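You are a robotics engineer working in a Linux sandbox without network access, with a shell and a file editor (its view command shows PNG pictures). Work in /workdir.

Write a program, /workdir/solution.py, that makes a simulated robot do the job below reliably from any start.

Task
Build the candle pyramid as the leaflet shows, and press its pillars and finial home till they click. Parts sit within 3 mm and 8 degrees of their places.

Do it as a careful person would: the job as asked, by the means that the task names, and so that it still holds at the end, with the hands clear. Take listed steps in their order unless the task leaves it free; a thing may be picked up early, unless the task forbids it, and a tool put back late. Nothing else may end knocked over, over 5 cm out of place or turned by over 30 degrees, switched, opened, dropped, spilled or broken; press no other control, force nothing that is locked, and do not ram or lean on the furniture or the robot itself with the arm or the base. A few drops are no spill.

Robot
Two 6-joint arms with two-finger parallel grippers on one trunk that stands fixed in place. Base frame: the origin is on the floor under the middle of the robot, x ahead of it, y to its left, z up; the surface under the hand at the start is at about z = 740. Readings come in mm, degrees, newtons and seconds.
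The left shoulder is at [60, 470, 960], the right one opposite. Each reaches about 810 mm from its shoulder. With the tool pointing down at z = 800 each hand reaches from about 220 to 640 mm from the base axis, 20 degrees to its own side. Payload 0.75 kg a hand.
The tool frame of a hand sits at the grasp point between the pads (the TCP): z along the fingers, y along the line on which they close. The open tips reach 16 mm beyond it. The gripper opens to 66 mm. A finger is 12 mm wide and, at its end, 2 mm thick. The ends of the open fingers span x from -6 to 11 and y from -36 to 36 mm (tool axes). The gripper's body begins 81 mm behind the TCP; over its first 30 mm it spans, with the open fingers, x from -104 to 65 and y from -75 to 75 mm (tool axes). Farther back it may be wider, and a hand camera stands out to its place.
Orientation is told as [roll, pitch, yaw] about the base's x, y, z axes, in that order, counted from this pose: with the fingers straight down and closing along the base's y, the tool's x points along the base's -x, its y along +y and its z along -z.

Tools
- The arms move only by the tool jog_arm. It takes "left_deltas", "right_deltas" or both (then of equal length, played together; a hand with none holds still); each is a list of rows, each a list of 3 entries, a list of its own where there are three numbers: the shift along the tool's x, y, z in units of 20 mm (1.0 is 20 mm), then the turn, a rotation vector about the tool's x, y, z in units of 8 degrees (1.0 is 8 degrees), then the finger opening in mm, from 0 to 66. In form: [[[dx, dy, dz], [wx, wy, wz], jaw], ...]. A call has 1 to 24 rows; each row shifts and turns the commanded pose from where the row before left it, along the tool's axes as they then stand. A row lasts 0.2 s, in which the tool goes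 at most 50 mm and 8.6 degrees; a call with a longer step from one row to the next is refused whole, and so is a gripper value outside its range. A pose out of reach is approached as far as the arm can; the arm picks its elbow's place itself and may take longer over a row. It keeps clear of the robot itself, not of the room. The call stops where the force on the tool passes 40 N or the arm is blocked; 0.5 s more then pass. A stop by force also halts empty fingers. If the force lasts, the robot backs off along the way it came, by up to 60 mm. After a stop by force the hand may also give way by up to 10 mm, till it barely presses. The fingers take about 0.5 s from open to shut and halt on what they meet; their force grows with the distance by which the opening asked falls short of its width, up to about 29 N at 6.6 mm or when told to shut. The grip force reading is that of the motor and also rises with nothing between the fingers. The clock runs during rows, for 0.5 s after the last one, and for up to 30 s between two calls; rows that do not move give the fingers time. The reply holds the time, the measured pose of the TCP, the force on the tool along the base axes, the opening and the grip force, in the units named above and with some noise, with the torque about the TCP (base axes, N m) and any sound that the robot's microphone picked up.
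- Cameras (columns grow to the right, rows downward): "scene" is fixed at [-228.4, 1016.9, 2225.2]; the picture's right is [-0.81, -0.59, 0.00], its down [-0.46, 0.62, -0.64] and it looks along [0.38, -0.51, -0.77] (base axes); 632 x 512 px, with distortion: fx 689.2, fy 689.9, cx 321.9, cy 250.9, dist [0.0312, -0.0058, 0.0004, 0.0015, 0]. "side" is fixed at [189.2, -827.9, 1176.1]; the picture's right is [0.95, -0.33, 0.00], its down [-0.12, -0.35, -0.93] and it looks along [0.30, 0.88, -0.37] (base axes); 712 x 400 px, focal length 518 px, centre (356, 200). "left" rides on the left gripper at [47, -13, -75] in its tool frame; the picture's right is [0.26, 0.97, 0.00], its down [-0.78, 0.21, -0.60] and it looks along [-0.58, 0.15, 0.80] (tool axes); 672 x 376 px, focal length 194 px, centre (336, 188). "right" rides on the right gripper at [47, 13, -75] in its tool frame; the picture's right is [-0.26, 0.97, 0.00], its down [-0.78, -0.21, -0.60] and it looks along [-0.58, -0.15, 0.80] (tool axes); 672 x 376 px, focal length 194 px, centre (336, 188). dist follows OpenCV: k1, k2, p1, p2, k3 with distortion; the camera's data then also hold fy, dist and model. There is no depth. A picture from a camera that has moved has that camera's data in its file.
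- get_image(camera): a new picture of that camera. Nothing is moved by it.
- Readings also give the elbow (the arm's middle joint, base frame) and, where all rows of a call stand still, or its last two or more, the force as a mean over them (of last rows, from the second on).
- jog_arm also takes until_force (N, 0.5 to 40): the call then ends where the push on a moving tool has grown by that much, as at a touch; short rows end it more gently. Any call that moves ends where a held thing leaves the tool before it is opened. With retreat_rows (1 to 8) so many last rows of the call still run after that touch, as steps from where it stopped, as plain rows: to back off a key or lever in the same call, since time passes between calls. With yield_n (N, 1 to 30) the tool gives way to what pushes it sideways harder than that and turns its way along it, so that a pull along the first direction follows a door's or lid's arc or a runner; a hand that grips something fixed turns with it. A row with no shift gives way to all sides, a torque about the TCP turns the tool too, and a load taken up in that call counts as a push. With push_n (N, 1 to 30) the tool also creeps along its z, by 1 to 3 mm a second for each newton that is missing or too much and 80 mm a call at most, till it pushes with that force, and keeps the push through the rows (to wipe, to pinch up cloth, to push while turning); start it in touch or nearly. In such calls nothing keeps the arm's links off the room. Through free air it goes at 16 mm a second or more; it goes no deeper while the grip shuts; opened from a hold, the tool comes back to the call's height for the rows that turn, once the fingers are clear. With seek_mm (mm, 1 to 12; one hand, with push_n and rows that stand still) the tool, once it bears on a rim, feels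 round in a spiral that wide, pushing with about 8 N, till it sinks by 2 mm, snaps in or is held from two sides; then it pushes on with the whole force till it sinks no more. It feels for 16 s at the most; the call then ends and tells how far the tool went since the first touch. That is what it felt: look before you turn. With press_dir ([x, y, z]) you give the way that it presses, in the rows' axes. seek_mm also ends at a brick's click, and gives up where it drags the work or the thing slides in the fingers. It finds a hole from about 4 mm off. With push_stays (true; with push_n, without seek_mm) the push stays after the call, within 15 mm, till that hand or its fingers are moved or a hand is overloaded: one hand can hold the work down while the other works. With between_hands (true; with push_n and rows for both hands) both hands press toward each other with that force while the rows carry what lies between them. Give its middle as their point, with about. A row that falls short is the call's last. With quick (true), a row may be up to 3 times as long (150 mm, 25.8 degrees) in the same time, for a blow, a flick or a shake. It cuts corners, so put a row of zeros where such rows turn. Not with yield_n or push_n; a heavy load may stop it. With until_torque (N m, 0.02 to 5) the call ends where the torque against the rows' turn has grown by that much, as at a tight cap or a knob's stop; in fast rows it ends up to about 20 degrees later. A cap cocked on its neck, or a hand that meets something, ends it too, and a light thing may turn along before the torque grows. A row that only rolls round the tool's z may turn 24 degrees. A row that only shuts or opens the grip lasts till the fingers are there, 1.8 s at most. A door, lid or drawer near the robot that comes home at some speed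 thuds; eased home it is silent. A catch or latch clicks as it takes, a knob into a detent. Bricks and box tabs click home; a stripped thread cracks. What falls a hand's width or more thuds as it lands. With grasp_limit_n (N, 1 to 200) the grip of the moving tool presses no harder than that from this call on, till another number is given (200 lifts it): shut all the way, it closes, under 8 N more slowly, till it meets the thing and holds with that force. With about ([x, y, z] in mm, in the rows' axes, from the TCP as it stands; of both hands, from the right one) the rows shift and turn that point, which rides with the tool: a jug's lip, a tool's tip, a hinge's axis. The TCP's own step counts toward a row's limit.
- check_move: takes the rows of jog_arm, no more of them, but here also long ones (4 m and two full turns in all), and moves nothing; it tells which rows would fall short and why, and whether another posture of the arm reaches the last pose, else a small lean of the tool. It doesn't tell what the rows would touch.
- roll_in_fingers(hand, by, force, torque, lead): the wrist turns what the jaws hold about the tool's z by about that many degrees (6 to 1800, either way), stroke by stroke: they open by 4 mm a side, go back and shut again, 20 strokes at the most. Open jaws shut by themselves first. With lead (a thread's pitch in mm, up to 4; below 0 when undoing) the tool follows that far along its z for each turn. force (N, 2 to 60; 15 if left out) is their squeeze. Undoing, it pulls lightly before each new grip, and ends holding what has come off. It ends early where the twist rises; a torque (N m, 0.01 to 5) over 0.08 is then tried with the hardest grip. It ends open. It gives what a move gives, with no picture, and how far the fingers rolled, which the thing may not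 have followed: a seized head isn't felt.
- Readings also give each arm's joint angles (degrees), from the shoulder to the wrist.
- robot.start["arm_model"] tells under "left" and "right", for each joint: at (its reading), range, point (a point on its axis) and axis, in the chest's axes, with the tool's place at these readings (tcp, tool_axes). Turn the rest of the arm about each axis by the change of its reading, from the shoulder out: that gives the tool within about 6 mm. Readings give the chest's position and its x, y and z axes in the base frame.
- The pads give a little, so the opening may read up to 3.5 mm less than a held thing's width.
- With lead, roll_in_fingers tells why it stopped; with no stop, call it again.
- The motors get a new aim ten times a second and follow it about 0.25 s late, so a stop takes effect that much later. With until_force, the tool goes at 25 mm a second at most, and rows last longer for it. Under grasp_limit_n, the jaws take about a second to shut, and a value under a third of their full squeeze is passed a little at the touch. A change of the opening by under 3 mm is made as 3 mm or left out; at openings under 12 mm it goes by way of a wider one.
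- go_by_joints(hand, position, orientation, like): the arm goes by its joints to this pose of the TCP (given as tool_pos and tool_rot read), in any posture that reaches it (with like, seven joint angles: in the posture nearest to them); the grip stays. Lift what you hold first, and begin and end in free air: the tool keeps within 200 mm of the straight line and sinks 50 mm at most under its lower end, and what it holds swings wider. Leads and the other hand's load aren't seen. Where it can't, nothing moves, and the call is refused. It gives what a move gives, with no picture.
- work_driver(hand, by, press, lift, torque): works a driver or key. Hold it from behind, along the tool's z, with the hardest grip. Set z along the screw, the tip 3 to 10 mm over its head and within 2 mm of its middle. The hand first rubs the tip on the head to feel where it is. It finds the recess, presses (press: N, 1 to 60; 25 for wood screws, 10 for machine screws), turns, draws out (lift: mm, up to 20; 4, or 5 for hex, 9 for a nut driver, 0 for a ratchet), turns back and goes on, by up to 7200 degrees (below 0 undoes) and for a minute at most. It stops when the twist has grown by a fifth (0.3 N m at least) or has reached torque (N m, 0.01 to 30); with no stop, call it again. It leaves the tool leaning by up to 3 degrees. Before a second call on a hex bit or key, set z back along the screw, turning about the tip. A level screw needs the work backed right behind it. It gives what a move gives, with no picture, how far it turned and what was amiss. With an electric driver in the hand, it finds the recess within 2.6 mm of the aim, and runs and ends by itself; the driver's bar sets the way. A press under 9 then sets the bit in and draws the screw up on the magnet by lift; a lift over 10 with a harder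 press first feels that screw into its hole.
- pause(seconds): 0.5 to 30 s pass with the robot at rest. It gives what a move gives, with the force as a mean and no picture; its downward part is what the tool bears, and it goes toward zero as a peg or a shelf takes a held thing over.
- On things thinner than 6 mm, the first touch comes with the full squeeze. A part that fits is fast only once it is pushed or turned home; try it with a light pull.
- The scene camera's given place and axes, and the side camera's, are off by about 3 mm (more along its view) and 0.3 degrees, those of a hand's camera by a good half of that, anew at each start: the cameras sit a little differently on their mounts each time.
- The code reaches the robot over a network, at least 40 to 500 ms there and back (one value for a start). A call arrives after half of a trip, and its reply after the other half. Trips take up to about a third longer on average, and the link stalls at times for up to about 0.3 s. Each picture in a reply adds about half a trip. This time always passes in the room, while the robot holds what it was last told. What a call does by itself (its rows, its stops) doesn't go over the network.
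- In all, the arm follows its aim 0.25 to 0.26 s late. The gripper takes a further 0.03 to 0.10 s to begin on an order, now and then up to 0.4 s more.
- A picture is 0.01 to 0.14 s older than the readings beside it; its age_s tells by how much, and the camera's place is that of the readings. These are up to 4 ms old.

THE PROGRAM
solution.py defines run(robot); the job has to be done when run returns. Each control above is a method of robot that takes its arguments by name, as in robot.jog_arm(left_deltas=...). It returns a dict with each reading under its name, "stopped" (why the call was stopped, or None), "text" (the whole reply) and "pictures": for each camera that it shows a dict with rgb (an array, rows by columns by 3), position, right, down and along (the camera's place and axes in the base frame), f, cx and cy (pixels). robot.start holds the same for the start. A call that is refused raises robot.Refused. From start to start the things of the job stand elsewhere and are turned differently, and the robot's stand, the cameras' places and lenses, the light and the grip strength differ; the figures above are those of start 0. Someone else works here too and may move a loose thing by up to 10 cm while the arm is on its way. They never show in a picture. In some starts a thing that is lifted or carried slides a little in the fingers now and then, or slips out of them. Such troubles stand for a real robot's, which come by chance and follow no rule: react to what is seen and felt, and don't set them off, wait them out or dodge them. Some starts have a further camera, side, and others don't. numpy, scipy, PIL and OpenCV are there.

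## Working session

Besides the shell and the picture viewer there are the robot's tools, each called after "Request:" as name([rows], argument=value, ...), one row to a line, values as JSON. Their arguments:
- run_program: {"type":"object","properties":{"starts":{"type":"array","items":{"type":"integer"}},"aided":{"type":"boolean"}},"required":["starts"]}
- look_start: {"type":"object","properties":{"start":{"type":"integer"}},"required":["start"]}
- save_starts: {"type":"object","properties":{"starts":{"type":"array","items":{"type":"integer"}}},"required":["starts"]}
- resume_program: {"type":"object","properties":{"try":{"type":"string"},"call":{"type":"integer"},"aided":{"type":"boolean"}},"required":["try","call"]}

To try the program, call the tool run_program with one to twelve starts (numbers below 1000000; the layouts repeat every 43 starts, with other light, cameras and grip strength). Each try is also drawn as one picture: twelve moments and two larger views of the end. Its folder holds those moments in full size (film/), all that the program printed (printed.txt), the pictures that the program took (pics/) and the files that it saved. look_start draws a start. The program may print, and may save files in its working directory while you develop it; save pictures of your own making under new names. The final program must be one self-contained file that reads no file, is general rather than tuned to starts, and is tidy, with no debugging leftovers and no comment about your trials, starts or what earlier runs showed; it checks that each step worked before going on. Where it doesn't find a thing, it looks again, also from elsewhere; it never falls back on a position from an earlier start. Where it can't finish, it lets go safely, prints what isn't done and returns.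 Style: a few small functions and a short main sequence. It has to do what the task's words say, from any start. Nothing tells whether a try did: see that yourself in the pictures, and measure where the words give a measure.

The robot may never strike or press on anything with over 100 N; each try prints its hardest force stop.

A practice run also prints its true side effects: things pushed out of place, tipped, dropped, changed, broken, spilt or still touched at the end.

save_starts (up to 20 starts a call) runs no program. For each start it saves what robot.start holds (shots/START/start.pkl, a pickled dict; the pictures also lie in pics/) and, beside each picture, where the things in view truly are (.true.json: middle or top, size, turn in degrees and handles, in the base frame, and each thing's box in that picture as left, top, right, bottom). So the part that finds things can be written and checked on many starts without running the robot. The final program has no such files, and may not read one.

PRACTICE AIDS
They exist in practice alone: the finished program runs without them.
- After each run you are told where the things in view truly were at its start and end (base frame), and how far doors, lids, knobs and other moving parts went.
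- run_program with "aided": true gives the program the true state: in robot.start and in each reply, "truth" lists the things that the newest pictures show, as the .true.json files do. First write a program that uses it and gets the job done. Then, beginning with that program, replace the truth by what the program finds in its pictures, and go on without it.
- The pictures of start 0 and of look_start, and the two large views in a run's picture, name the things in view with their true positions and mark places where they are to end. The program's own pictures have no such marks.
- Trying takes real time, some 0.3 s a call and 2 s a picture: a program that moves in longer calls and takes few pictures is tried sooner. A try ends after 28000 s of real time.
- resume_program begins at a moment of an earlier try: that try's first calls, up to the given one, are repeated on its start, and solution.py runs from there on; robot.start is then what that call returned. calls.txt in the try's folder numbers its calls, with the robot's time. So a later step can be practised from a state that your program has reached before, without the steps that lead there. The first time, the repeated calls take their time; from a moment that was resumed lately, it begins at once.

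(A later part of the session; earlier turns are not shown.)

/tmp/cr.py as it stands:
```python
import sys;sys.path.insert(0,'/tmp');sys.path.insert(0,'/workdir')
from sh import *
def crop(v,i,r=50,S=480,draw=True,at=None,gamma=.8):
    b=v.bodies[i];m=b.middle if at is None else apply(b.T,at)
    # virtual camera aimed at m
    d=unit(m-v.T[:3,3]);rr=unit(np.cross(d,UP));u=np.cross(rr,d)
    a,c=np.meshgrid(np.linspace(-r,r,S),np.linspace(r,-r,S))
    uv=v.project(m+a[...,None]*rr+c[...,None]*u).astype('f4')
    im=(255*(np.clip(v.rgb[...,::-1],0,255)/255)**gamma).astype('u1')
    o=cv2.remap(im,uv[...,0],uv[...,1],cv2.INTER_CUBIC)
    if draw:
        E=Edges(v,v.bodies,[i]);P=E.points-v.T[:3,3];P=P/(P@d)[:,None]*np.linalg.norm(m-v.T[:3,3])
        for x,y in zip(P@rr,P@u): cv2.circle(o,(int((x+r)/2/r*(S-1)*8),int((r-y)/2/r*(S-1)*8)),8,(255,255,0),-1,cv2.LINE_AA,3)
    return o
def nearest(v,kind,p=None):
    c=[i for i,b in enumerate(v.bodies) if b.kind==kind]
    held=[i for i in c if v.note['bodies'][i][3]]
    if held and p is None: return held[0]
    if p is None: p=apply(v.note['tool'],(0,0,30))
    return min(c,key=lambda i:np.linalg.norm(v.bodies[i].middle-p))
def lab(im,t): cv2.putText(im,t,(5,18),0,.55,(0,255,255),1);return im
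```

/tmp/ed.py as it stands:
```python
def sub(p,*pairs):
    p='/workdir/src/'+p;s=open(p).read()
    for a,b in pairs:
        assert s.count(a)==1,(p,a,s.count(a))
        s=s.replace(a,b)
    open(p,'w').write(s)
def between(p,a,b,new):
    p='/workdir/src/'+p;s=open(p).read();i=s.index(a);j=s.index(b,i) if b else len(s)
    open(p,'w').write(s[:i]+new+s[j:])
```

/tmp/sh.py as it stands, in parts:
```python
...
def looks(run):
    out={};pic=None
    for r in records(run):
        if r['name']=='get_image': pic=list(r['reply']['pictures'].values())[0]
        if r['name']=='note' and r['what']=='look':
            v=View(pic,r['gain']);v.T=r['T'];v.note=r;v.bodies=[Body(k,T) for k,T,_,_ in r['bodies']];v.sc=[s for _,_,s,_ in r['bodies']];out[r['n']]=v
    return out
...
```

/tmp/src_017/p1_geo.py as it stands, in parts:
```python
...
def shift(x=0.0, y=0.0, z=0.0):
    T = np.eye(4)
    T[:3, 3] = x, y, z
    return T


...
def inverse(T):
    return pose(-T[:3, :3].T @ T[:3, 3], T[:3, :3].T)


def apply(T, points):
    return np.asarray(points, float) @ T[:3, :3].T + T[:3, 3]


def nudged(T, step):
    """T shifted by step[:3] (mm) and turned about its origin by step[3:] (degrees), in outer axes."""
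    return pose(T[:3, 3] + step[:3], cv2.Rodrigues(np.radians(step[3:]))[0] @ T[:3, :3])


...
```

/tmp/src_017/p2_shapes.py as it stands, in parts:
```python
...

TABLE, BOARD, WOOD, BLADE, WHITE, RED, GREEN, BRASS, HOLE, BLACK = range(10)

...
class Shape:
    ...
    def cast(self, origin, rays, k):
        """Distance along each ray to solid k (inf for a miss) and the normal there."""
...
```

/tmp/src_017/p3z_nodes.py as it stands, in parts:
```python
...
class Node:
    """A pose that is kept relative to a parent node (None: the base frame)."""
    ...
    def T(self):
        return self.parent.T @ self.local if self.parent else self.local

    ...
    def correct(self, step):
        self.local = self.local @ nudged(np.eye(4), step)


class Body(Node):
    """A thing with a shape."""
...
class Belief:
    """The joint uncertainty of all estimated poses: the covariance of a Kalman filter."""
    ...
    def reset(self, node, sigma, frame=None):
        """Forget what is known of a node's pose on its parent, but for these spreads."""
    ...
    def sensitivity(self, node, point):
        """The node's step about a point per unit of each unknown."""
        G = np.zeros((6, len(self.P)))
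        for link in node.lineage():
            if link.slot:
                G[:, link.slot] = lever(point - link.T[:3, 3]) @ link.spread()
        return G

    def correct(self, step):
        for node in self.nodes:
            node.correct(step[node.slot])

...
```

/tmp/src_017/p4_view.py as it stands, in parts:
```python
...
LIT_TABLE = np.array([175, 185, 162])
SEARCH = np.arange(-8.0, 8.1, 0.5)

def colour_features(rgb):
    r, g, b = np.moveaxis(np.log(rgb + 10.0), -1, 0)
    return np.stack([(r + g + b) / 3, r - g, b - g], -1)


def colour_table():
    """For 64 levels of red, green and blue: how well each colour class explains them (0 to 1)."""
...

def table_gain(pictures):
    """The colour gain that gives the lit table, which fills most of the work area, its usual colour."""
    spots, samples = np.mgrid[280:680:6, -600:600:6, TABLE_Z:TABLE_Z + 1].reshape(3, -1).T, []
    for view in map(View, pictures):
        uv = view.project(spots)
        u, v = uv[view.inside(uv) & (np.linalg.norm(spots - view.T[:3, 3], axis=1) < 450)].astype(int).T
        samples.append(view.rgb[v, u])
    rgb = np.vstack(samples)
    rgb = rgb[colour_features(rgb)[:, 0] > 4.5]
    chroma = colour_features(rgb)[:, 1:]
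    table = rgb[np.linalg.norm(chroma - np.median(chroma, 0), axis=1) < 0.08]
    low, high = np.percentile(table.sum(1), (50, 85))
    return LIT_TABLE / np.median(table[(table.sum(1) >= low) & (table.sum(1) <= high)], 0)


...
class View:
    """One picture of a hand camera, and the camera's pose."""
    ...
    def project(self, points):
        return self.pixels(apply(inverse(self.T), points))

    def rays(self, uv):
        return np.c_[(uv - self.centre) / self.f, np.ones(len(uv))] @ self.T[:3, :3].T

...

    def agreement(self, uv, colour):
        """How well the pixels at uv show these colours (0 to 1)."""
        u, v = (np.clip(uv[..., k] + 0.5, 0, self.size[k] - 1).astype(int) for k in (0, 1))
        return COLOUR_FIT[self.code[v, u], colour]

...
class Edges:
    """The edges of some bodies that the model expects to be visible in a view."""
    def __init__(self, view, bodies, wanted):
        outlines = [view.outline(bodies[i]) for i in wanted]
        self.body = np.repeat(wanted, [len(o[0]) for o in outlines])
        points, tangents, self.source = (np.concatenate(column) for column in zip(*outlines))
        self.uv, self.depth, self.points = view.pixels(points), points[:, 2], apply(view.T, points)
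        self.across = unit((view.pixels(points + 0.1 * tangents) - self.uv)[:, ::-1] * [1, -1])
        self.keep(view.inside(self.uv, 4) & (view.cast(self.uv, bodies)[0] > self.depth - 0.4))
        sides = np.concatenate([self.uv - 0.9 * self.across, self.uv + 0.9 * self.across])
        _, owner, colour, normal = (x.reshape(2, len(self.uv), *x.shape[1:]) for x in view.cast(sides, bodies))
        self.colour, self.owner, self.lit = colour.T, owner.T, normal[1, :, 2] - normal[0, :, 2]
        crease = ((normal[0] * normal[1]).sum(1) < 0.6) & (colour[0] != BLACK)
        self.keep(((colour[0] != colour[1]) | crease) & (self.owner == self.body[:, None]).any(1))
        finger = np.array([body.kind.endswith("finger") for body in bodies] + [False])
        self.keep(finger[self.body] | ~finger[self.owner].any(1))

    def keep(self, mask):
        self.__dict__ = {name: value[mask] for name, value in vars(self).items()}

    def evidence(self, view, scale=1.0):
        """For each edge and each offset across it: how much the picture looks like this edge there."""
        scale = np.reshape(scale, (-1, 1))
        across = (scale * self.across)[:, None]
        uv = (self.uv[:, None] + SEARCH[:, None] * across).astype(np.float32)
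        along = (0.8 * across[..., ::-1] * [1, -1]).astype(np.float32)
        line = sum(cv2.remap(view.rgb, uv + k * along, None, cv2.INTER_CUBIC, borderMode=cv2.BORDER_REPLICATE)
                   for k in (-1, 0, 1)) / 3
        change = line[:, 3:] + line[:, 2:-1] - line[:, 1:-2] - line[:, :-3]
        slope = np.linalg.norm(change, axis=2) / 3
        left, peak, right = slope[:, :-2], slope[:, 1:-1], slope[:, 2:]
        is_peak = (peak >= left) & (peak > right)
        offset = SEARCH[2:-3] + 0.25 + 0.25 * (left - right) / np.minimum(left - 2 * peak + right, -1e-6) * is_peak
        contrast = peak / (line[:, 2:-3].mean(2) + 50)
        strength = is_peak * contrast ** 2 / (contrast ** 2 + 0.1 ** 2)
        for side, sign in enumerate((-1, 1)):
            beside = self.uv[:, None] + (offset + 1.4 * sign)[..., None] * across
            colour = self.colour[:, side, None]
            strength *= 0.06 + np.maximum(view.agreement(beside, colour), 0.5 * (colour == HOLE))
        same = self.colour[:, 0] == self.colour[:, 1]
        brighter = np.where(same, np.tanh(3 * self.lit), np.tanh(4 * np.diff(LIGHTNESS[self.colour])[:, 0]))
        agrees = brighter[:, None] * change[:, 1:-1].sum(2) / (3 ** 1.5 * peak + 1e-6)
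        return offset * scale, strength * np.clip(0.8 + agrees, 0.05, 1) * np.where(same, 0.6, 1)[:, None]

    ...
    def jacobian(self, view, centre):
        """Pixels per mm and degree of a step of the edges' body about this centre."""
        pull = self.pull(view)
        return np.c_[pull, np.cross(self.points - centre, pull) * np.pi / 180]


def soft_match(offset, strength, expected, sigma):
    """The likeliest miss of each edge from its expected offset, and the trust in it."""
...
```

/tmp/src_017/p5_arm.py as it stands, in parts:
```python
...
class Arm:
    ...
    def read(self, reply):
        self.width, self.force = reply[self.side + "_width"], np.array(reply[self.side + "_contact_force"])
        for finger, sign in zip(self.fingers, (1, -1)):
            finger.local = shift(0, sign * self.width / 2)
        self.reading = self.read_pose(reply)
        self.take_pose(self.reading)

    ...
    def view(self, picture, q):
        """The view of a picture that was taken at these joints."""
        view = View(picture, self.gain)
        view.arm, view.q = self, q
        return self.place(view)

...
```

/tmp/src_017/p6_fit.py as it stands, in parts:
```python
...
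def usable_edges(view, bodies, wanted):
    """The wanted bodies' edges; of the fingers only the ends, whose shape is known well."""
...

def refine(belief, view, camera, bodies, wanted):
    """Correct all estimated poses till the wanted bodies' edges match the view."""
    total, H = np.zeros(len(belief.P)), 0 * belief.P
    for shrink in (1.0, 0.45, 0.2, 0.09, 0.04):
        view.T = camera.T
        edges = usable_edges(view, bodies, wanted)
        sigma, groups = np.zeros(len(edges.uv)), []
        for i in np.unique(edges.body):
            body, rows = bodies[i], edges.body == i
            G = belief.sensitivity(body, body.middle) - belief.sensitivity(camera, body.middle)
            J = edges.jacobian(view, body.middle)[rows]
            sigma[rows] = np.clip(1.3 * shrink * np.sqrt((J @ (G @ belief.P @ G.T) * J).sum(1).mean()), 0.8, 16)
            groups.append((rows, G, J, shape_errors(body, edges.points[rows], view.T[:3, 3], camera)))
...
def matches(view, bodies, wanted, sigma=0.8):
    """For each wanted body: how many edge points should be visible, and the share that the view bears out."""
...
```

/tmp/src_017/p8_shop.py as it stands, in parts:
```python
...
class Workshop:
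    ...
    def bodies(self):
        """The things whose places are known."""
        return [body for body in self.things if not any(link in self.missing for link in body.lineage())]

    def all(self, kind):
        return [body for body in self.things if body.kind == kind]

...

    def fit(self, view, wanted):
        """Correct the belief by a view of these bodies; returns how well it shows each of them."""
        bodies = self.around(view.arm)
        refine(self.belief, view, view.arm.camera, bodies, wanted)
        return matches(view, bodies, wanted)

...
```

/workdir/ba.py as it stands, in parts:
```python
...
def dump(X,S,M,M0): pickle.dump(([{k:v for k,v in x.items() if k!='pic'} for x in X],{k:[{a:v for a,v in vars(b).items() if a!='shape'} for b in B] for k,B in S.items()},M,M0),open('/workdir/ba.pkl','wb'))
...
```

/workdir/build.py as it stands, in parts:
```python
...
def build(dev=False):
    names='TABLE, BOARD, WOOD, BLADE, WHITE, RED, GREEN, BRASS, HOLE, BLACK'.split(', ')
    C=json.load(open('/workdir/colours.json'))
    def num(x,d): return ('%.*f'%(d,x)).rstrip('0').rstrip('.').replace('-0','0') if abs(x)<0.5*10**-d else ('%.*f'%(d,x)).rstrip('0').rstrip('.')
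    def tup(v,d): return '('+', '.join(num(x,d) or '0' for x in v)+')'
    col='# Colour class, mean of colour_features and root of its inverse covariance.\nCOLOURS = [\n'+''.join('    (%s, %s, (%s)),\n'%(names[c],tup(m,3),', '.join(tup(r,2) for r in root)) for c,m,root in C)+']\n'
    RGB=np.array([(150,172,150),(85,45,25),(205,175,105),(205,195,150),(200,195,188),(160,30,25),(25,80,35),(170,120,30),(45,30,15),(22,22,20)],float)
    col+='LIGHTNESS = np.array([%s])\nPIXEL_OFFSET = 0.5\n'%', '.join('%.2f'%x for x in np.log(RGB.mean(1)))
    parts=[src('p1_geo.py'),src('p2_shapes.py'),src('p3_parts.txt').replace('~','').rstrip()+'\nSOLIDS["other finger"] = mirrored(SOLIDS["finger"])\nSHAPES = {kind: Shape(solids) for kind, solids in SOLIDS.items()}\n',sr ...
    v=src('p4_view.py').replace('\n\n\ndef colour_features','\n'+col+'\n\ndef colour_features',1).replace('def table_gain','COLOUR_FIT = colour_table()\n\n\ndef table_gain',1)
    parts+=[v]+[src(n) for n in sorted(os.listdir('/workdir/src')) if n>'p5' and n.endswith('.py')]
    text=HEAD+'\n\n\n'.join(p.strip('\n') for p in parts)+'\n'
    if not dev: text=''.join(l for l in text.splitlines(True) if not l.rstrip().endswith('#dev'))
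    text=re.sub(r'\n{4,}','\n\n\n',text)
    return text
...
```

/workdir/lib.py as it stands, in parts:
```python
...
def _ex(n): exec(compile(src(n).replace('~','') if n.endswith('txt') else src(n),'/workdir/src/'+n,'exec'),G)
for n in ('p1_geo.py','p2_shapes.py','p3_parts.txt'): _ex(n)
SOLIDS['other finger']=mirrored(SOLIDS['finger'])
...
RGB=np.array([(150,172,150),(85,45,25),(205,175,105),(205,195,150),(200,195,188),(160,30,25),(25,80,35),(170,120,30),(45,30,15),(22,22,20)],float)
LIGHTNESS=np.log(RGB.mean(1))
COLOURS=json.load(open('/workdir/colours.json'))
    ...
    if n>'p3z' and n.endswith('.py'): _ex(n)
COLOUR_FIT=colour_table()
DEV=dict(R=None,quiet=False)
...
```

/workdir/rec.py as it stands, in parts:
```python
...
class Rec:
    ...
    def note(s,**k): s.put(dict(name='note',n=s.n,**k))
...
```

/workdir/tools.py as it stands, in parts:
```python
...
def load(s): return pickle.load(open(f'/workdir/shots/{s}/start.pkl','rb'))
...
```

View /workdir/v/a.png

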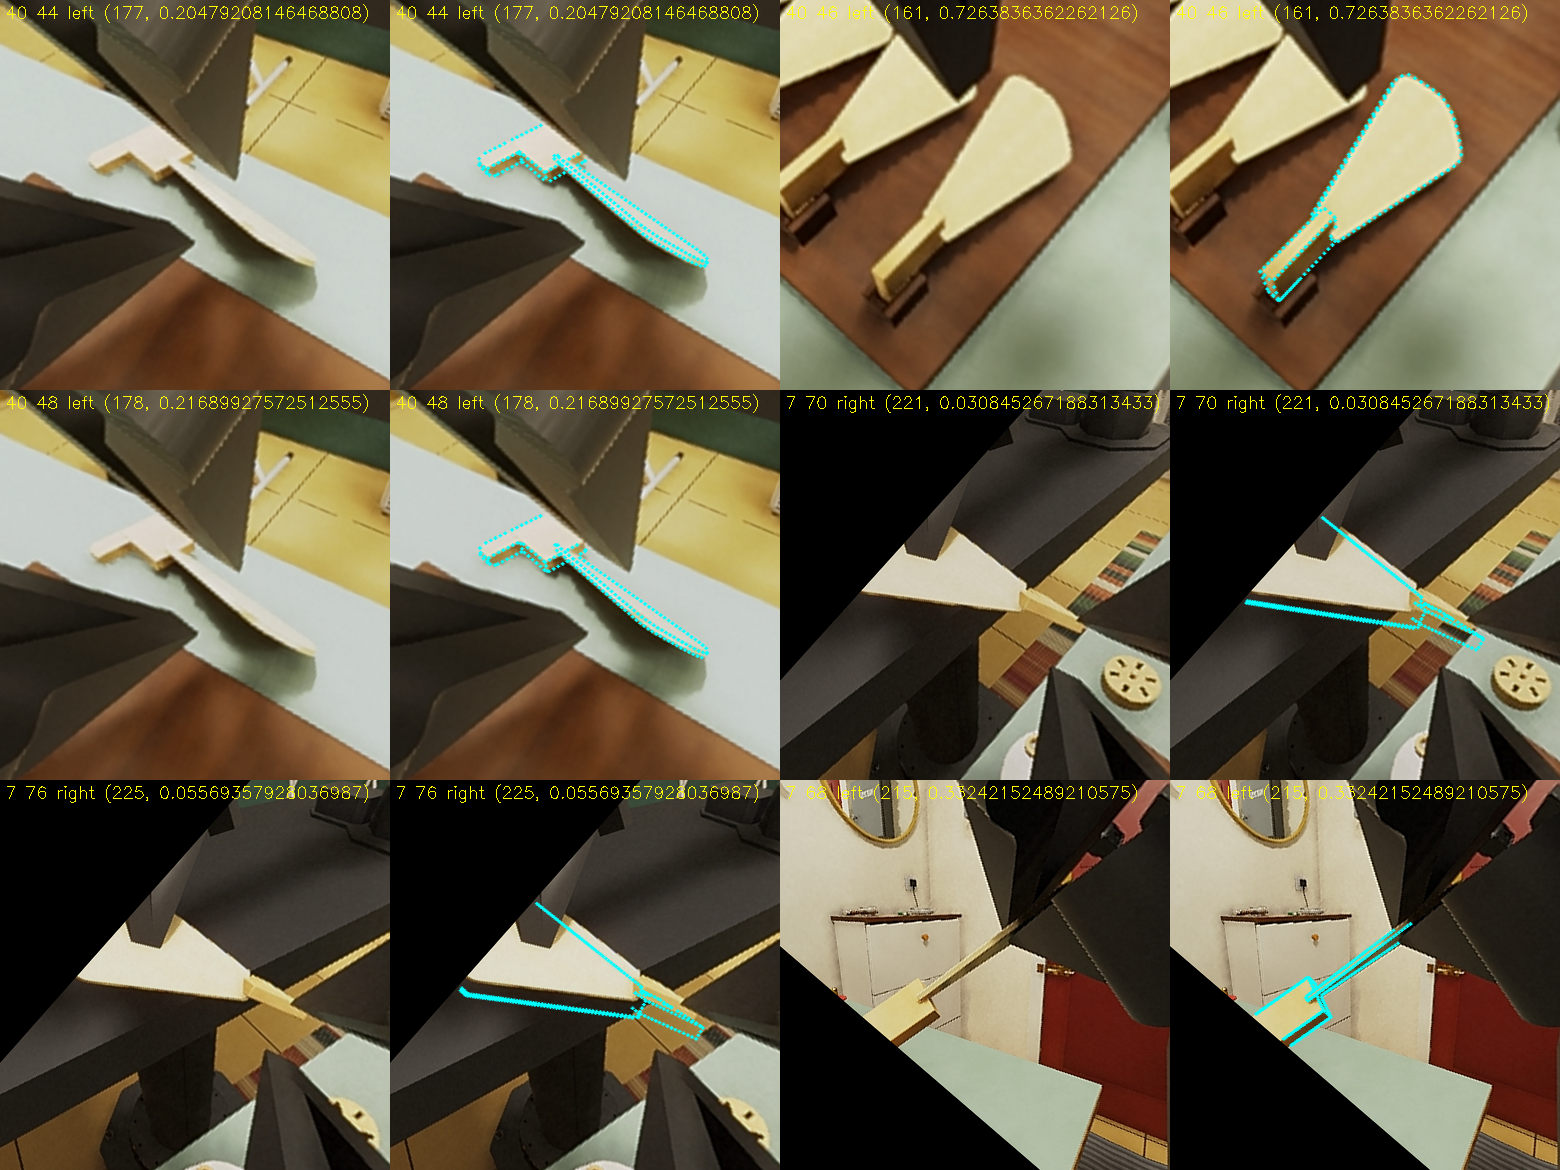

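```bash
cd /tmp; export OMP_NUM_THREADS=1 OPENBLAS_NUM_THREADS=1; python3 - <<'E'
from v2 import *
import json
print([(c,np.round(m,2).tolist()) for c,m,r in COLOURS])
for s,c in [(40,44),(40,46),(7,59),(7,61),(7,70)]:
    v=looks(f'017_start{s}')[c];print(s,c,'gain',v.note['gain'])
    uv=np.mgrid[5:667:2,5:370:2].reshape(2,-1).T.astype(float)
    _,o,col,n=v.cast(uv,v.bodies)
    for k in (TABLE,BOARD,WOOD,BLADE):
        m=(col==k)&(n[:,2]>.5)&((k!=TABLE)|(np.abs(uv-(336,150)).max(1)<70))
        if m.sum()>10:
            u,w=uv[m].astype(int).T;print('  ',k,m.sum(),np.median(v.rgb[w,u],0).round(),np.median(colour_features(v.rgb[w,u]),0),COLOUR_FIT[v.code[w,u]].mean(0).round(2))
E
```

```text
[(0, [4.72, -0.06, -0.22]), (0, [5.18, -0.05, -0.13]), (1, [3.35, 0.47, -0.5]), (1, [3.98, 0.45, -0.43]), (1, [4.3, 0.46, -0.47]), (2, [4.21, 0.39, -0.75]), (2, [4.83, 0.24, -0.63]), (2, [5.23, 0.09, -0.4]), (3, [4.94, 0.16, -0.5]), (3, [5.3, 0.06, -0.26]), (3, [5.38, 0.04, -0.12]), (4, [4.5, 0.18, -0.29]), (4, [5.09, 0.08, -0.16]), (4, [5.38, 0.02, -0.04]), (5, [3.48, 0.96, -0.56]), (5, [3.87, 1.44, -0.29]), (5, [4.5, 1.07, -0.22]), (6, [3.79, -0.41, -0.7]), (6, [3.87, -0.67, -0.81]), (7, [3.8, 0.51, -1.23]), (7, [4.15, 0.41, -1.24]), (7, [4.61, 0.29, -1.15]), (8, [3.49, 0.56, -0.95]), (8, [4.27, 0.28, -0.68]), (9, [3.31, 0.11, -0.21]), (9, [3.74, 0.1, -0.18])]
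40 44 gain [0.91 0.95 1.  ]
   0 2215 [196. 187. 125.] [ 5.17 -0.03 -0.19] [0.43 0.05 0.3  0.17 0.42 0.02 0.01 0.18 0.1  0.06]
   1 19155 [92. 50. 23.] [ 4.08  0.52 -0.57] [0.   0.93 0.25 0.01 0.02 0.16 0.   0.1  0.1  0.  ]
   2 322 [221. 213. 198.] [ 5.4   0.03 -0.07] [0.03 0.   0.04 0.8  0.76 0.01 0.   0.01 0.01 0.02]
   3 135 [215. 212. 199.] [ 5.38  0.02 -0.06] [0.07 0.   0.01 0.54 0.94 0.01 0.   0.01 0.01 0.02]
40 46 gain [0.91 0.95 1.  ]
   0 2389 [162. 170. 143.] [ 5.12 -0.05 -0.15] [0.66 0.03 0.12 0.05 0.08 0.01 0.   0.04 0.05 0.21]
   1 5960 [110.  64.  34.] [ 4.29  0.47 -0.51] [0.   0.93 0.11 0.01 0.04 0.04 0.   0.04 0.09 0.  ]
   2 756 [225. 210. 140.] [ 5.29  0.07 -0.38] [0.   0.   0.91 0.59 0.01 0.   0.   0.06 0.04 0.  ]
   3 1701 [221. 212. 164.] [ 5.33  0.04 -0.24] [0.01 0.   0.26 0.99 0.06 0.   0.   0.03 0.03 0.01]
7 59 gain [1.03 1.04 1.03]
   0 2534 [130. 143. 119.] [ 4.95 -0.06 -0.17] [0.86 0.03 0.01 0.01 0.02 0.01 0.03 0.01 0.02 0.23]
   1 3690 [106.  62.  34.] [ 4.27  0.46 -0.49] [0.   0.98 0.06 0.   0.02 0.02 0.   0.02 0.04 0.  ]
   2 1226 [202. 186. 125.] [ 5.18  0.07 -0.38] [0.   0.   0.88 0.65 0.02 0.   0.   0.07 0.05 0.  ]
   3 747 [196. 187. 146.] [ 5.22  0.05 -0.24] [0.02 0.   0.21 0.97 0.12 0.   0.   0.04 0.08 0.02]
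7 61 gain [1.03 1.04 1.03]
   0 2672 [139. 152. 125.] [ 5.   -0.06 -0.17] [0.81 0.03 0.01 0.01 0.02 0.01 0.03 0.01 0.02 0.28]
   1 3954 [117.  71.  39.] [ 4.37  0.46 -0.48] [0.   0.99 0.05 0.   0.03 0.02 0.   0.02 0.04 0.  ]
   2 1256 [222. 205. 137.] [ 5.27  0.07 -0.38] [0.   0.   0.93 0.56 0.01 0.   0.   0.05 0.03 0.  ]
   3 840 [215. 205. 160.] [ 5.31  0.05 -0.24] [0.02 0.04 0.2  0.94 0.07 0.01 0.   0.04 0.06 0.02]
7 70 gain [0.86 0.85 0.87]
   0 2592 [120.  94.  46.] [ 4.5   0.11 -0.23] [0.24 0.12 0.28 0.16 0.08 0.03 0.01 0.09 0.13 0.36]
   1 1573 [89. 55. 34.] [ 4.19  0.42 -0.38] [0.   0.89 0.04 0.   0.15 0.02 0.   0.03 0.1  0.07]
   2 407 [204. 188. 126.] [ 5.19  0.09 -0.38] [0.   0.   0.83 0.71 0.01 0.   0.   0.1  0.05 0.  ]
   3 1577 [208. 200. 176.] [ 5.32  0.04 -0.12] [0.02 0.08 0.09 0.68 0.37 0.01 0.   0.04 0.1  0.23]
```

```bash
cd /tmp; export OMP_NUM_THREADS=1 OPENBLAS_NUM_THREADS=1; grep -n "LIGHTNESS\|COLOUR_FIT\|PIXEL_OFFSET" /workdir/build.py /workdir/src/*; python3 - <<'E'
from ed import *
sub('p2_shapes.py',("HOLE, BLACK = range(10)","HOLE, BLACK, ROOM = range(11)"))
sub('p4_view.py',
('''def table_gain(pictures):''','''def lenient_table():
    """The colour table for the two sides of an edge: wood may shine, and holes and the room may have any colour."""
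    fit = np.c_[COLOUR_FIT, np.full(len(COLOUR_FIT), 0.55, np.float32)]
    fit[:, HOLE] = np.maximum(fit[:, HOLE], 0.5)
    for colour, shining, share in ((BLADE, WHITE, 0.6), (WOOD, BLADE, 0.7)):
        fit[:, colour] = np.maximum(fit[:, colour], share * fit[:, shining])
    return fit


def table_gain(pictures):'''),
('''    def agreement(self, uv, colour):
        """How well the pixels at uv show these colours (0 to 1)."""
        u, v = (np.clip(uv[..., k] + 0.5, 0, self.size[k] - 1).astype(int) for k in (0, 1))
        return COLOUR_FIT[self.code[v, u], colour]''','''    def agreement(self, uv, colour, lenient=False):
        """How well the pixels at uv show these colours (0 to 1)."""
        u, v = (np.clip(uv[..., k] + 0.5, 0, self.size[k] - 1).astype(int) for k in (0, 1))
        return (LENIENT_FIT if lenient else COLOUR_FIT)[self.code[v, u], colour]'''),
('''        _, owner, colour, normal = (x.reshape(2, len(self.uv), *x.shape[1:]) for x in view.cast(sides, bodies))
''','''        depth, owner, colour, normal = view.cast(sides, bodies)
        ground = view.T[:2, 3] + view.rays(sides)[:, :2] * depth[:, None]
        colour[(owner < 0) & (np.abs(ground - TABLE_MIDDLE) > TABLE_REACH).any(1)] = ROOM
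        owner, colour, normal = (x.reshape(2, len(self.uv), *x.shape[1:]) for x in (owner, colour, normal))
'''),
('''            colour = self.colour[:, side, None]
            strength *= 0.06 + np.maximum(view.agreement(beside, colour), 0.5 * (colour == HOLE))
''','''            strength *= 0.06 + view.agreement(beside, self.colour[:, side, None], lenient=True)
'''),
('''np.tanh(4 * np.diff(LIGHTNESS[self.colour])[:, 0]))
''','''np.tanh(4 * np.diff(LIGHTNESS[self.colour])[:, 0]))
        brighter *= (self.colour != ROOM).all(1)
'''),
('''SEARCH = np.arange''','''TABLE_MIDDLE, TABLE_REACH = (510, 0), (280, 660)
SEARCH = np.arange'''))
sub('p6_fit.py',
('''def refine(belief, view, camera, bodies, wanted):
    """Correct all estimated poses till the wanted bodies' edges match the view."""
    total, H = np.zeros(len(belief.P)), 0 * belief.P
    for shrink in (1.0, 0.45, 0.2, 0.09, 0.04):
''','''def hunt(belief, view, edges, body):
    """The correction that best puts these edges, which move with a body, on the picture's; found by sampling."""
    G = belief.sensitivity(body, body.middle) - belief.sensitivity(view.arm.camera, body.middle)
    root = np.linalg.cholesky(G @ belief.P @ G.T + 1e-6 * np.eye(6))
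    edges.keep(slice(None, None, len(edges.uv) // 120 + 1))
    J = edges.jacobian(view, body.middle) @ root
    offset, strength = edges.evidence(view, np.clip(np.linalg.norm(J, axis=1) / 3, 1, 3.5))
    random, misses = np.random.default_rng(0), np.arange(-30, 30.1, 0.5)
    draws = random.normal(size=(3000, 6))
    for width in (3, 2, 1.4, 1):
        trusts = np.array([soft_match(offset, strength, np.full(len(J), miss), width)[1] for miss in misses])
        index = np.clip(2 * (draws @ J.T - misses[0]) + 0.5, 0, len(misses) - 1).astype(int)
        best = draws[np.argsort((draws ** 2).sum(1) / 100 - trusts[index, np.arange(len(J))].mean(1))[:80]]
        jitter = np.linalg.inv(2 * np.eye(6) + 4 * J.T @ J / len(J) / width ** 2)
        draws = best.repeat(15, 0) + random.multivariate_normal(np.zeros(6), jitter, 1200)
    return belief.P @ G.T @ np.linalg.solve(root.T, best[0])


def refine(belief, view, bodies, wanted, astray=None):
    """Correct all estimated poses till the wanted bodies' edges match the view; one of them may be far astray."""
    total, H, camera = np.zeros(len(belief.P)), 0 * belief.P, view.arm.camera
    view.T = camera.T
    if astray and len((edges := usable_edges(view, bodies, wanted)).uv):
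        total = hunt(belief, view, edges, astray)
        belief.correct(total)
    for shrink in (0.2, 0.09, 0.04) if astray else (1.0, 0.45, 0.2, 0.09, 0.04):
'''))
sub('p8_shop.py',('''    def fit(self, view, wanted):''','''    def fit(self, view, wanted, astray=None):'''),
('''refine(self.belief, view, view.arm.camera, bodies, wanted)''','''refine(self.belief, view, bodies, wanted, astray)'''))
E
cd /workdir; sed -i 's/^COLOUR_FIT=colour_table()/COLOUR_FIT=colour_table()\nif "lenient_table" in G: LENIENT_FIT=lenient_table()/; s/^LIGHTNESS=np.log(RGB.mean(1))/LIGHTNESS=np.r_[np.log(RGB.mean(1)),5.0]/' lib.py; cat build.py
```

```text
/workdir/build.py:31:    col+='LIGHTNESS = np.array([%s])\nPIXEL_OFFSET = 0.5\n'%', '.join('%.2f'%x for x in np.log(RGB.mean(1)))
/workdir/build.py:33:    v=src('p4_view.py').replace('\n\n\ndef colour_features','\n'+col+'\n\ndef colour_features',1).replace('def table_gain','COLOUR_FIT = colour_table()\n\n\ndef table_gain',1)
/workdir/src/p4_view.py:48:        self.f, self.centre = picture["f"], np.array([picture["cx"], picture["cy"]]) - PIXEL_OFFSET
/workdir/src/p4_view.py:70:        return COLOUR_FIT[self.code[v, u], colour]
/workdir/src/p4_view.py:171:        brighter = np.where(same, np.tanh(3 * self.lit), np.tanh(4 * np.diff(LIGHTNESS[self.colour])[:, 0]))
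/workdir/src/p6_fit.py:148:            fit, painted = COLOUR_FIT[view.code.ravel()], view.paint(bodies).reshape(-1, 1)
"""joins src/ into one self-contained file"""
import os,re,json,sys,numpy as np
def src(n): return open('/workdir/src/'+n).read()
HEAD='''"""Builds the candle pyramid.

The two hand cameras compare what they see with solid models of the parts. One Kalman filter holds the poses of
all things and the errors of both arms, so every picture improves both. Grips and paths are planned on the
same models, and each step is checked by sight, by the fingers' opening, by how far a part sinks and by its click.
"""
import collections
import contextlib
import copy
import functools
import itertools
import math
import re

import cv2
import numpy as np
from scipy.spatial import cKDTree
from scipy.spatial.transform import Rotation

'''
def build(dev=False):
    names='TABLE, BOARD, WOOD, BLADE, WHITE, RED, GREEN, BRASS, HOLE, BLACK'.split(', ')
    C=json.load(open('/workdir/colours.json'))
    def num(x,d): return ('%.*f'%(d,x)).rstrip('0').rstrip('.').replace('-0','0') if abs(x)<0.5*10**-d else ('%.*f'%(d,x)).rstrip('0').rstrip('.')
    def tup(v,d): return '('+', '.join(num(x,d) or '0' for x in v)+')'
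    col='# Colour class, mean of colour_features and root of its inverse covariance.\nCOLOURS = [\n'+''.join('    (%s, %s, (%s)),\n'%(names[c],tup(m,3),', '.join(tup(r,2) for r in root)) for c,m,root in C)+']\n'
    RGB=np.array([(150,172,150),(85,45,25),(205,175,105),(205,195,150),(200,195,188),(160,30,25),(25,80,35),(170,120,30),(45,30,15),(22,22,20)],float)
    col+='LIGHTNESS = np.array([%s])\nPIXEL_OFFSET = 0.5\n'%', '.join('%.2f'%x for x in np.log(RGB.mean(1)))
    parts=[src('p1_geo.py'),src('p2_shapes.py'),src('p3_parts.txt').replace('~','').rstrip()+'\nSOLIDS["other finger"] = mirrored(SOLIDS["finger"])\nSHAPES = {kind: Shape(solids) for kind, solids in SOLIDS.items()}\n',src('p3z_nodes.py')]
    v=src('p4_view.py').replace('\n\n\ndef colour_features','\n'+col+'\n\ndef colour_features',1).replace('def table_gain','COLOUR_FIT = colour_table()\n\n\ndef table_gain',1)
    parts+=[v]+[src(n) for n in sorted(os.listdir('/workdir/src')) if n>'p5' and n.endswith('.py')]
    text=HEAD+'\n\n\n'.join(p.strip('\n') for p in parts)+'\n'
    if not dev: text=''.join(l for l in text.splitlines(True) if not l.rstrip().endswith('#dev'))
    text=re.sub(r'\n{4,}','\n\n\n',text)
    return text
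if __name__=='__main__':
    open(sys.argv[1],'w').write(build())
```

```bash
cd /tmp; export OMP_NUM_THREADS=1 OPENBLAS_NUM_THREADS=1; python3 - <<'E'
s=open('/workdir/build.py').read()
s=s.replace("for x in np.log(RGB.mean(1)))","for x in [*np.log(RGB.mean(1)),5])").replace(".replace('def table_gain','COLOUR_FIT = colour_table()\\n\\n\\ndef table_gain',1)",".replace('def table_gain','COLOUR_FIT = colour_table()\\nLENIENT_FIT = lenient_table()\\n\\n\\ndef table_gain',1)")
open('/workdir/build.py','w').write(s)
E
cat > h0.py <<'E'
from v2 import *
import glob,random
out=[]
for d in sorted(glob.glob('/workdir/runs/01[67]_start*')):
    run=d.split('/')[-1];L=looks(run);last={}
    for c,v in L.items():
        n=v.note;last[n['side']]=n;o=last.get('left' if n['side']=='right' else 'right')
        extra=[]
        if o and np.linalg.norm(o['tool'][:3,3]-v.T[:3,3])<330 and any(b[3] for b in o['bodies']) and not any(b[3] for b in n['bodies']):
            extra=[(k,T) for k,T,_,_ in o['bodies'][-2:]]+[('palm',o['tool'])]
        p=apply(n['tool'],(0,0,30));C=[i for i,b in enumerate(v.bodies) if v.sc[i] and 'finger' not in b.kind and 'board' not in b.kind]
        if not C: continue
        if extra: i=min(C,key=lambda i:np.linalg.norm(v.bodies[i].middle-o['tool'][:3,3]));how='other'
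        else:
            H=[i for i in C if n['bodies'][i][3]];i=H[0] if H else min(C,key=lambda i:np.linalg.norm(v.bodies[i].middle-p));how='held' if H else 'loose'
        if v.sc[i][0]>30 and (extra or random.random()<.15):
            out.append(dict(run=run,c=c,rgb=np.clip(v.rgb/n['gain']+.5,0,255).astype('u1'),gain=n['gain'],T=v.T,f=v.f,centre=v.centre,bodies=[(b.kind,b.T) for b in v.bodies]+extra,i=i,how=how,sc=v.sc[i],tool=n['tool']))
    looks.cache_clear()
pickle.dump(out,open('/tmp/cases.pkl','wb'));print(collections.Counter((o['how'],o['bodies'][o['i']][0]) for o in out))
E
time python3 h0.py
cat > h1.py <<'E'
from v2 import *
def mk(o):
    v=View(dict(rgb=o['rgb'],f=o['f'],cx=o['centre'][0]+.5,cy=o['centre'][1]+.5,position=[0,0,0],right=[1,0,0],down=[0,1,0],along=[0,0,1]),o['gain']);v.T=o['T']
    B=[Body(k,T) for k,T in o['bodies']];be=Belief()
    class A: pass
    v.arm=A();v.arm.camera=be.reset(Node(o['T'],Node(np.eye(4))),(.2,.2,.2,.05,.05,.05));v.bodies=B
    return v,B,B[o['i']],be
if __name__=='__main__':
    C=pickle.load(open('/tmp/cases.pkl','rb'));rng=np.random.default_rng(1);R=collections.defaultdict(list)
    for o in C:
        if o['how']=='held' or o['sc'][1]<.42: continue
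        v,B,b,be=mk(o);T0=b.T;E=Edges(v,B,[o['i']]);P=apply(inverse(T0),E.points)
        new=matches(v,B,[b])[b][1]
        sig=np.array((5,5,2,8,8,8) if o['how']=='loose' else (4,4,4,5,5,5))
        for rep in range(2):
            step=rng.normal(size=6)*sig*.9;M=shift(*b.shape.middle)
            res=[]
            for astray in (0,1):
                v,B,b,be=mk(o);b.local=nudged(T0@M,step)@inverse(M);be.reset(b,sig,shift(*b.middle));t=time.time()
                refine(be,v,B,[b],b if astray else None);t=time.time()-t
                err=np.sqrt((((v.project(apply(b.T,P))-E.uv)*E.across).sum(1)**2).mean());sc=matches(v,B,[b])[b][1]
                res+=[err<1.3,err>2.5 and sc>.35,t]
            R[o['how'],b.kind].append(res+[o['sc'][1],new])
    for k in sorted(R): print(k,len(R[k]),np.mean(R[k],0))
    print(np.mean(sum(R.values(),[]),0))
E
time python3 h1.py
```

```text
Counter({('other', 'vane'): 64, ('held', 'vane'): 58, ('loose', 'vane'): 36, ('loose', 'finial'): 17, ('held', 'pillar'): 13, ('loose', 'hub'): 12, ('held', 'finial'): 10, ('held', 'candle'): 9, ('other', 'candle'): 7, ('other', 'pillar'): 7, ('held', 'spindle'): 7, ('loose', 'candle'): 6, ('loose', 'pillar'): 6, ('held', 'hub'): 4, ('loose', 'base'): 4, ('loose', 'fir'): 4, ('loose', 'yoke'): 4, ('loose', 'turntable'): 3, ('held', 'turntable'): 3, ('held', 'toadstool'): 3, ('other', 'snowman'): 3, ('other', 'turntable'): 3, ('held', 'fir'): 2, ('other', 'yoke'): 2, ('loose', 'snowman'): 2, ('held', 'yoke'): 2, ('other', 'hub'): 2, ('loose', 'toadstool'): 1, ('other', 'finial'): 1, ('other', 'base'): 1, ('loose', 'spindle'): 1, ('other', 'spindle'): 1})
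('loose', 'base') 6 [1.   0.   0.16 1.   0.   0.15 0.64 0.65]
('loose', 'candle') 12 [1.   0.   0.05 1.   0.   0.06 0.61 0.61]
('loose', 'finial') 28 [0.96 0.   0.04 0.93 0.   0.05 0.52 0.56]
('loose', 'fir') 8 [1.   0.   0.03 1.   0.   0.04 0.58 0.58]
('loose', 'hub') 24 [1.   0.   0.05 1.   0.   0.06 0.73 0.73]
('loose', 'pillar') 12 [0.67 0.17 0.06 0.42 0.33 0.07 0.58 0.59]
('loose', 'snowman') 4 [1.   0.   0.04 1.   0.   0.05 0.67 0.67]
('loose', 'spindle') 2 [1.   0.   0.08 1.   0.   0.08 0.63 0.64]
('loose', 'toadstool') 2 [1.   0.   0.02 1.   0.   0.04 0.44 0.45]
('loose', 'turntable') 6 [1.   0.   0.11 1.   0.   0.11 0.69 0.7 ]
('loose', 'vane') 52 [0.6  0.12 0.05 0.63 0.08 0.06 0.55 0.49]
('loose', 'yoke') 8 [1.   0.   0.1  1.   0.   0.11 0.66 0.67]
('other', 'base') 2 [1.  0.  0.1 1.  0.  0.1 0.6 0.6]
('other', 'candle') 12 [1.   0.   0.03 1.   0.   0.04 0.6  0.6 ]
('other', 'finial') 2 [1.   0.   0.02 0.5  0.   0.02 0.5  0.59]
('other', 'hub') 4 [1.   0.   0.04 1.   0.   0.05 0.64 0.65]
('other', 'pillar') 14 [1.   0.   0.03 1.   0.   0.04 0.6  0.61]
('other', 'snowman') 4 [0.75 0.   0.02 0.75 0.   0.02 0.45 0.45]
('other', 'spindle') 2 [1.   0.   0.03 0.5  0.5  0.04 0.68 0.65]
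('other', 'turntable') 6 [0.67 0.   0.05 0.67 0.   0.07 0.52 0.53]
('other', 'vane') 58 [0.9  0.02 0.05 0.83 0.09 0.06 0.53 0.57]
('other', 'yoke') 2 [1.   0.   0.03 1.   0.   0.05 0.67 0.69]
[0.87 0.03 0.05 0.84 0.05 0.06 0.58 0.58]
real	0m15.508s
user	0m12.585s
sys	0m2.580s

real	0m43.109s
user	0m42.732s
sys	0m0.268s
```

```bash
cd /tmp; export OMP_NUM_THREADS=1 OPENBLAS_NUM_THREADS=1; python3 - <<'E'
from ed import *
sub('p4_view.py',('''    for colour, shining, share in ((BLADE, WHITE, 0.6), (WOOD, BLADE, 0.7)):
        fit[:, colour] = np.maximum(fit[:, colour], share * fit[:, shining])''','''    for colour, like, share in ((BLADE, WHITE, 0.6), (WOOD, BLADE, 0.7), (ROOM, TABLE, 1)):
        fit[:, colour] = np.maximum(fit[:, colour], share * fit[:, like])'''))
E
sed -i "s/if o\['how'\]=='held' or o\['sc'\]\[1\]<.42: continue/if o['how']=='held' or o['sc'][1]<.42 or o['run'][:3]!='017' or o['bodies'][o['i']][0] not in ('vane','pillar'): continue/; s/range(2):/range(4):/" h1.py; python3 h1.py; python3 - <<'E'
from h1 import *
C=pickle.load(open('/tmp/cases.pkl','rb'))
for o in C:
    if o['run'][:3]=='017' and o['bodies'][o['i']][0]=='vane' and o['how']!='other':
        v,B,b,be=mk(o);print(o['how'],o['run'][9:],o['c'],o['sc'][0],round(o['sc'][1],2),round(matches(v,B,[b])[b][1],2),end=' | ')
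E
```

```text
('loose', 'pillar') 24 [0.75 0.12 0.07 0.62 0.17 0.08 0.58 0.59]
('loose', 'vane') 44 [0.77 0.14 0.04 0.8  0.14 0.05 0.54 0.55]
('other', 'pillar') 24 [0.96 0.04 0.03 0.92 0.08 0.05 0.6  0.62]
('other', 'vane') 108 [0.91 0.   0.05 0.88 0.04 0.06 0.51 0.56]
[0.86 0.05 0.05 0.83 0.08 0.06 0.54 0.57]
held 11 66 269 0.39 0.4 | held 11 105 277 0.35 0.37 | held 11 138 279 0.51 0.51 | held 11 162 281 0.53 0.54 | loose 11 258 202 0.45 0.45 | loose 12 77 78 0.02 0.03 | held 12 85 41 0.58 0.63 | held 12 120 230 0.47 0.48 | loose 12 132 126 0.45 0.45 | held 12 154 218 0.32 0.33 | held 12 166 221 0.29 0.29 | loose 22 59 256 0.34 0.35 | held 22 66 211 0.37 0.55 | held 22 138 183 0.38 0.39 | held 22 144 184 0.42 0.43 | held 22 170 270 0.38 0.39 | held 22 178 262 0.08 0.09 | held 22 223 254 0.46 0.46 | loose 259 301 182 0.61 0.61 | loose 269 267 149 0.49 0.51 | held 269 268 243 0.51 0.53 | held 269 275 235 0.34 0.35 | held 278 231 204 0.37 0.39 | held 278 306 210 0.3 0.31 | held 278 308 209 0.31 0.31 | loose 35 64 151 0.49 0.52 | loose 35 99 217 0.64 0.64 | held 35 100 234 0.41 0.48 | loose 35 114 203 0.44 0.46 | held 35 123 318 0.65 0.65 | loose 35 130 271 0.55 0.55 | held 35 151 261 0.54 0.55 | held 35 156 265 0.33 0.37 | loose 35 171 92 0.63 0.64 | held 4 51 149 0.52 0.57 | held 4 88 223 0.36 0.41 | held 4 103 223 0.31 0.35 | held 4 112 223 0.1 0.11 | held 4 116 169 0.31 0.33 | held 4 123 170 0.38 0.4 | loose 4 161 103 0.44 0.51 | loose 4 163 101 0.2 0.27 | loose 40 50 161 0.72 0.73 | loose 40 60 177 0.18 0.28 | held 6 98 170 0.59 0.6 | held 6 158 249 0.41 0.44 | held 6 160 253 0.36 0.4 | held 6 216 181 0.47 0.48 | 
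```

```bash
cd /tmp; export OMP_NUM_THREADS=1 OPENBLAS_NUM_THREADS=1; cp /tmp/src_017/p6_fit.py /workdir/src/p6_fit.py; cp /tmp/src_017/p8_shop.py /workdir/src/p8_shop.py; python3 - <<'E'
from h1 import *
C=pickle.load(open('/tmp/cases.pkl','rb'));R=collections.defaultdict(list);rng=np.random.default_rng(0)
def parts(v,B,b):
    E=usable_edges(v,B,[b])
    if not len(E.uv): return [np.nan]*3
    t=soft_match(*E.evidence(v),np.zeros(len(E.uv)),.8)[1];s=E.colour[:,0]==E.colour[:,1]
    return [s.mean(),t[s].mean() if s.any() else np.nan,t[~s].mean()]
for o in C:
    if o['run'][:3]=='017' and o['sc'][1]>.17:
        v,B,b,be=mk(o);r=parts(v,B,b);b.local=shift(*rng.normal(size=3)*4)@b.local;R[o['how'],b.kind].append(r+parts(v,B,b)[1:])
        if o['run']=='017_start40':print(r)
for k in sorted(R): print(k,len(R[k]),np.nanmean(R[k],0),np.nanpercentile(R[k],10,axis=0))
E
```

```text
[0.13043478260869565, 0.5640595547197771, 0.7506288115753738]
[0.3220338983050847, 0.3466176470369191, 0.25123434567842473]
('held', 'finial') 1 [0.25 0.4  0.65 0.04 0.08] [0.25 0.4  0.65 0.04 0.08]
('held', 'hub') 3 [0.2  0.48 0.78 0.12 0.11] [0.15 0.46 0.77 0.08 0.09]
('held', 'pillar') 8 [0.36 0.38 0.5  0.22 0.18] [0.31 0.27 0.36 0.1  0.05]
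('held', 'spindle') 6 [0.16 0.35 0.63 0.12 0.12] [0.14 0.17 0.58 0.03 0.04]
('held', 'turntable') 2 [0.25 0.26 0.54 0.02 0.09] [0.24 0.26 0.54 0.01 0.08]
('held', 'vane') 31 [0.23 0.18 0.52 0.07 0.09] [0.08 0.07 0.42 0.01 0.01]
('held', 'yoke') 2 [0.17 0.5  0.68 0.21 0.14] [0.17 0.43 0.66 0.08 0.06]
('loose', 'base') 1 [0.23 0.14 0.33 0.1  0.1 ] [0.23 0.14 0.33 0.1  0.1 ]
('loose', 'finial') 2 [0.15 0.62 0.53 0.09 0.04] [0.13 0.52 0.46 0.07 0.02]
('loose', 'fir') 1 [0.    nan 0.62  nan 0.26] [0.    nan 0.62  nan 0.26]
('loose', 'hub') 8 [0.16 0.56 0.77 0.16 0.13] [0.13 0.54 0.75 0.08 0.08]
('loose', 'pillar') 6 [0.41 0.53 0.62 0.23 0.14] [0.33 0.49 0.55 0.12 0.09]
('loose', 'spindle') 1 [0.12 0.52 0.66 0.   0.06] [0.12 0.52 0.66 0.   0.06]
('loose', 'turntable') 2 [0.23 0.59 0.73 0.08 0.11] [0.23 0.56 0.71 0.07 0.08]
('loose', 'vane') 14 [0.3  0.41 0.53 0.2  0.22] [0.19 0.27 0.35 0.04 0.03]
('loose', 'yoke') 2 [0.15 0.56 0.69 0.07 0.07] [0.1  0.48 0.66 0.06 0.06]
('other', 'hub') 2 [0.24 0.55 0.68 0.34 0.33] [0.22 0.54 0.66 0.31 0.3 ]
('other', 'pillar') 6 [0.28 0.41 0.69 0.29 0.28] [0.15 0.29 0.67 0.25 0.08]
('other', 'spindle') 1 [0.    nan 0.68  nan 0.45] [0.    nan 0.68  nan 0.45]
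('other', 'vane') 40 [0.28 0.52 0.5  0.2  0.17] [0.17 0.33 0.31 0.04 0.04]<stdin>:12: RuntimeWarning: Mean of empty slice
numpy/lib/_nanfunctions_impl.py:1617: RuntimeWarning: All-NaN slice encountered
  return fnb._ureduce(a,
```

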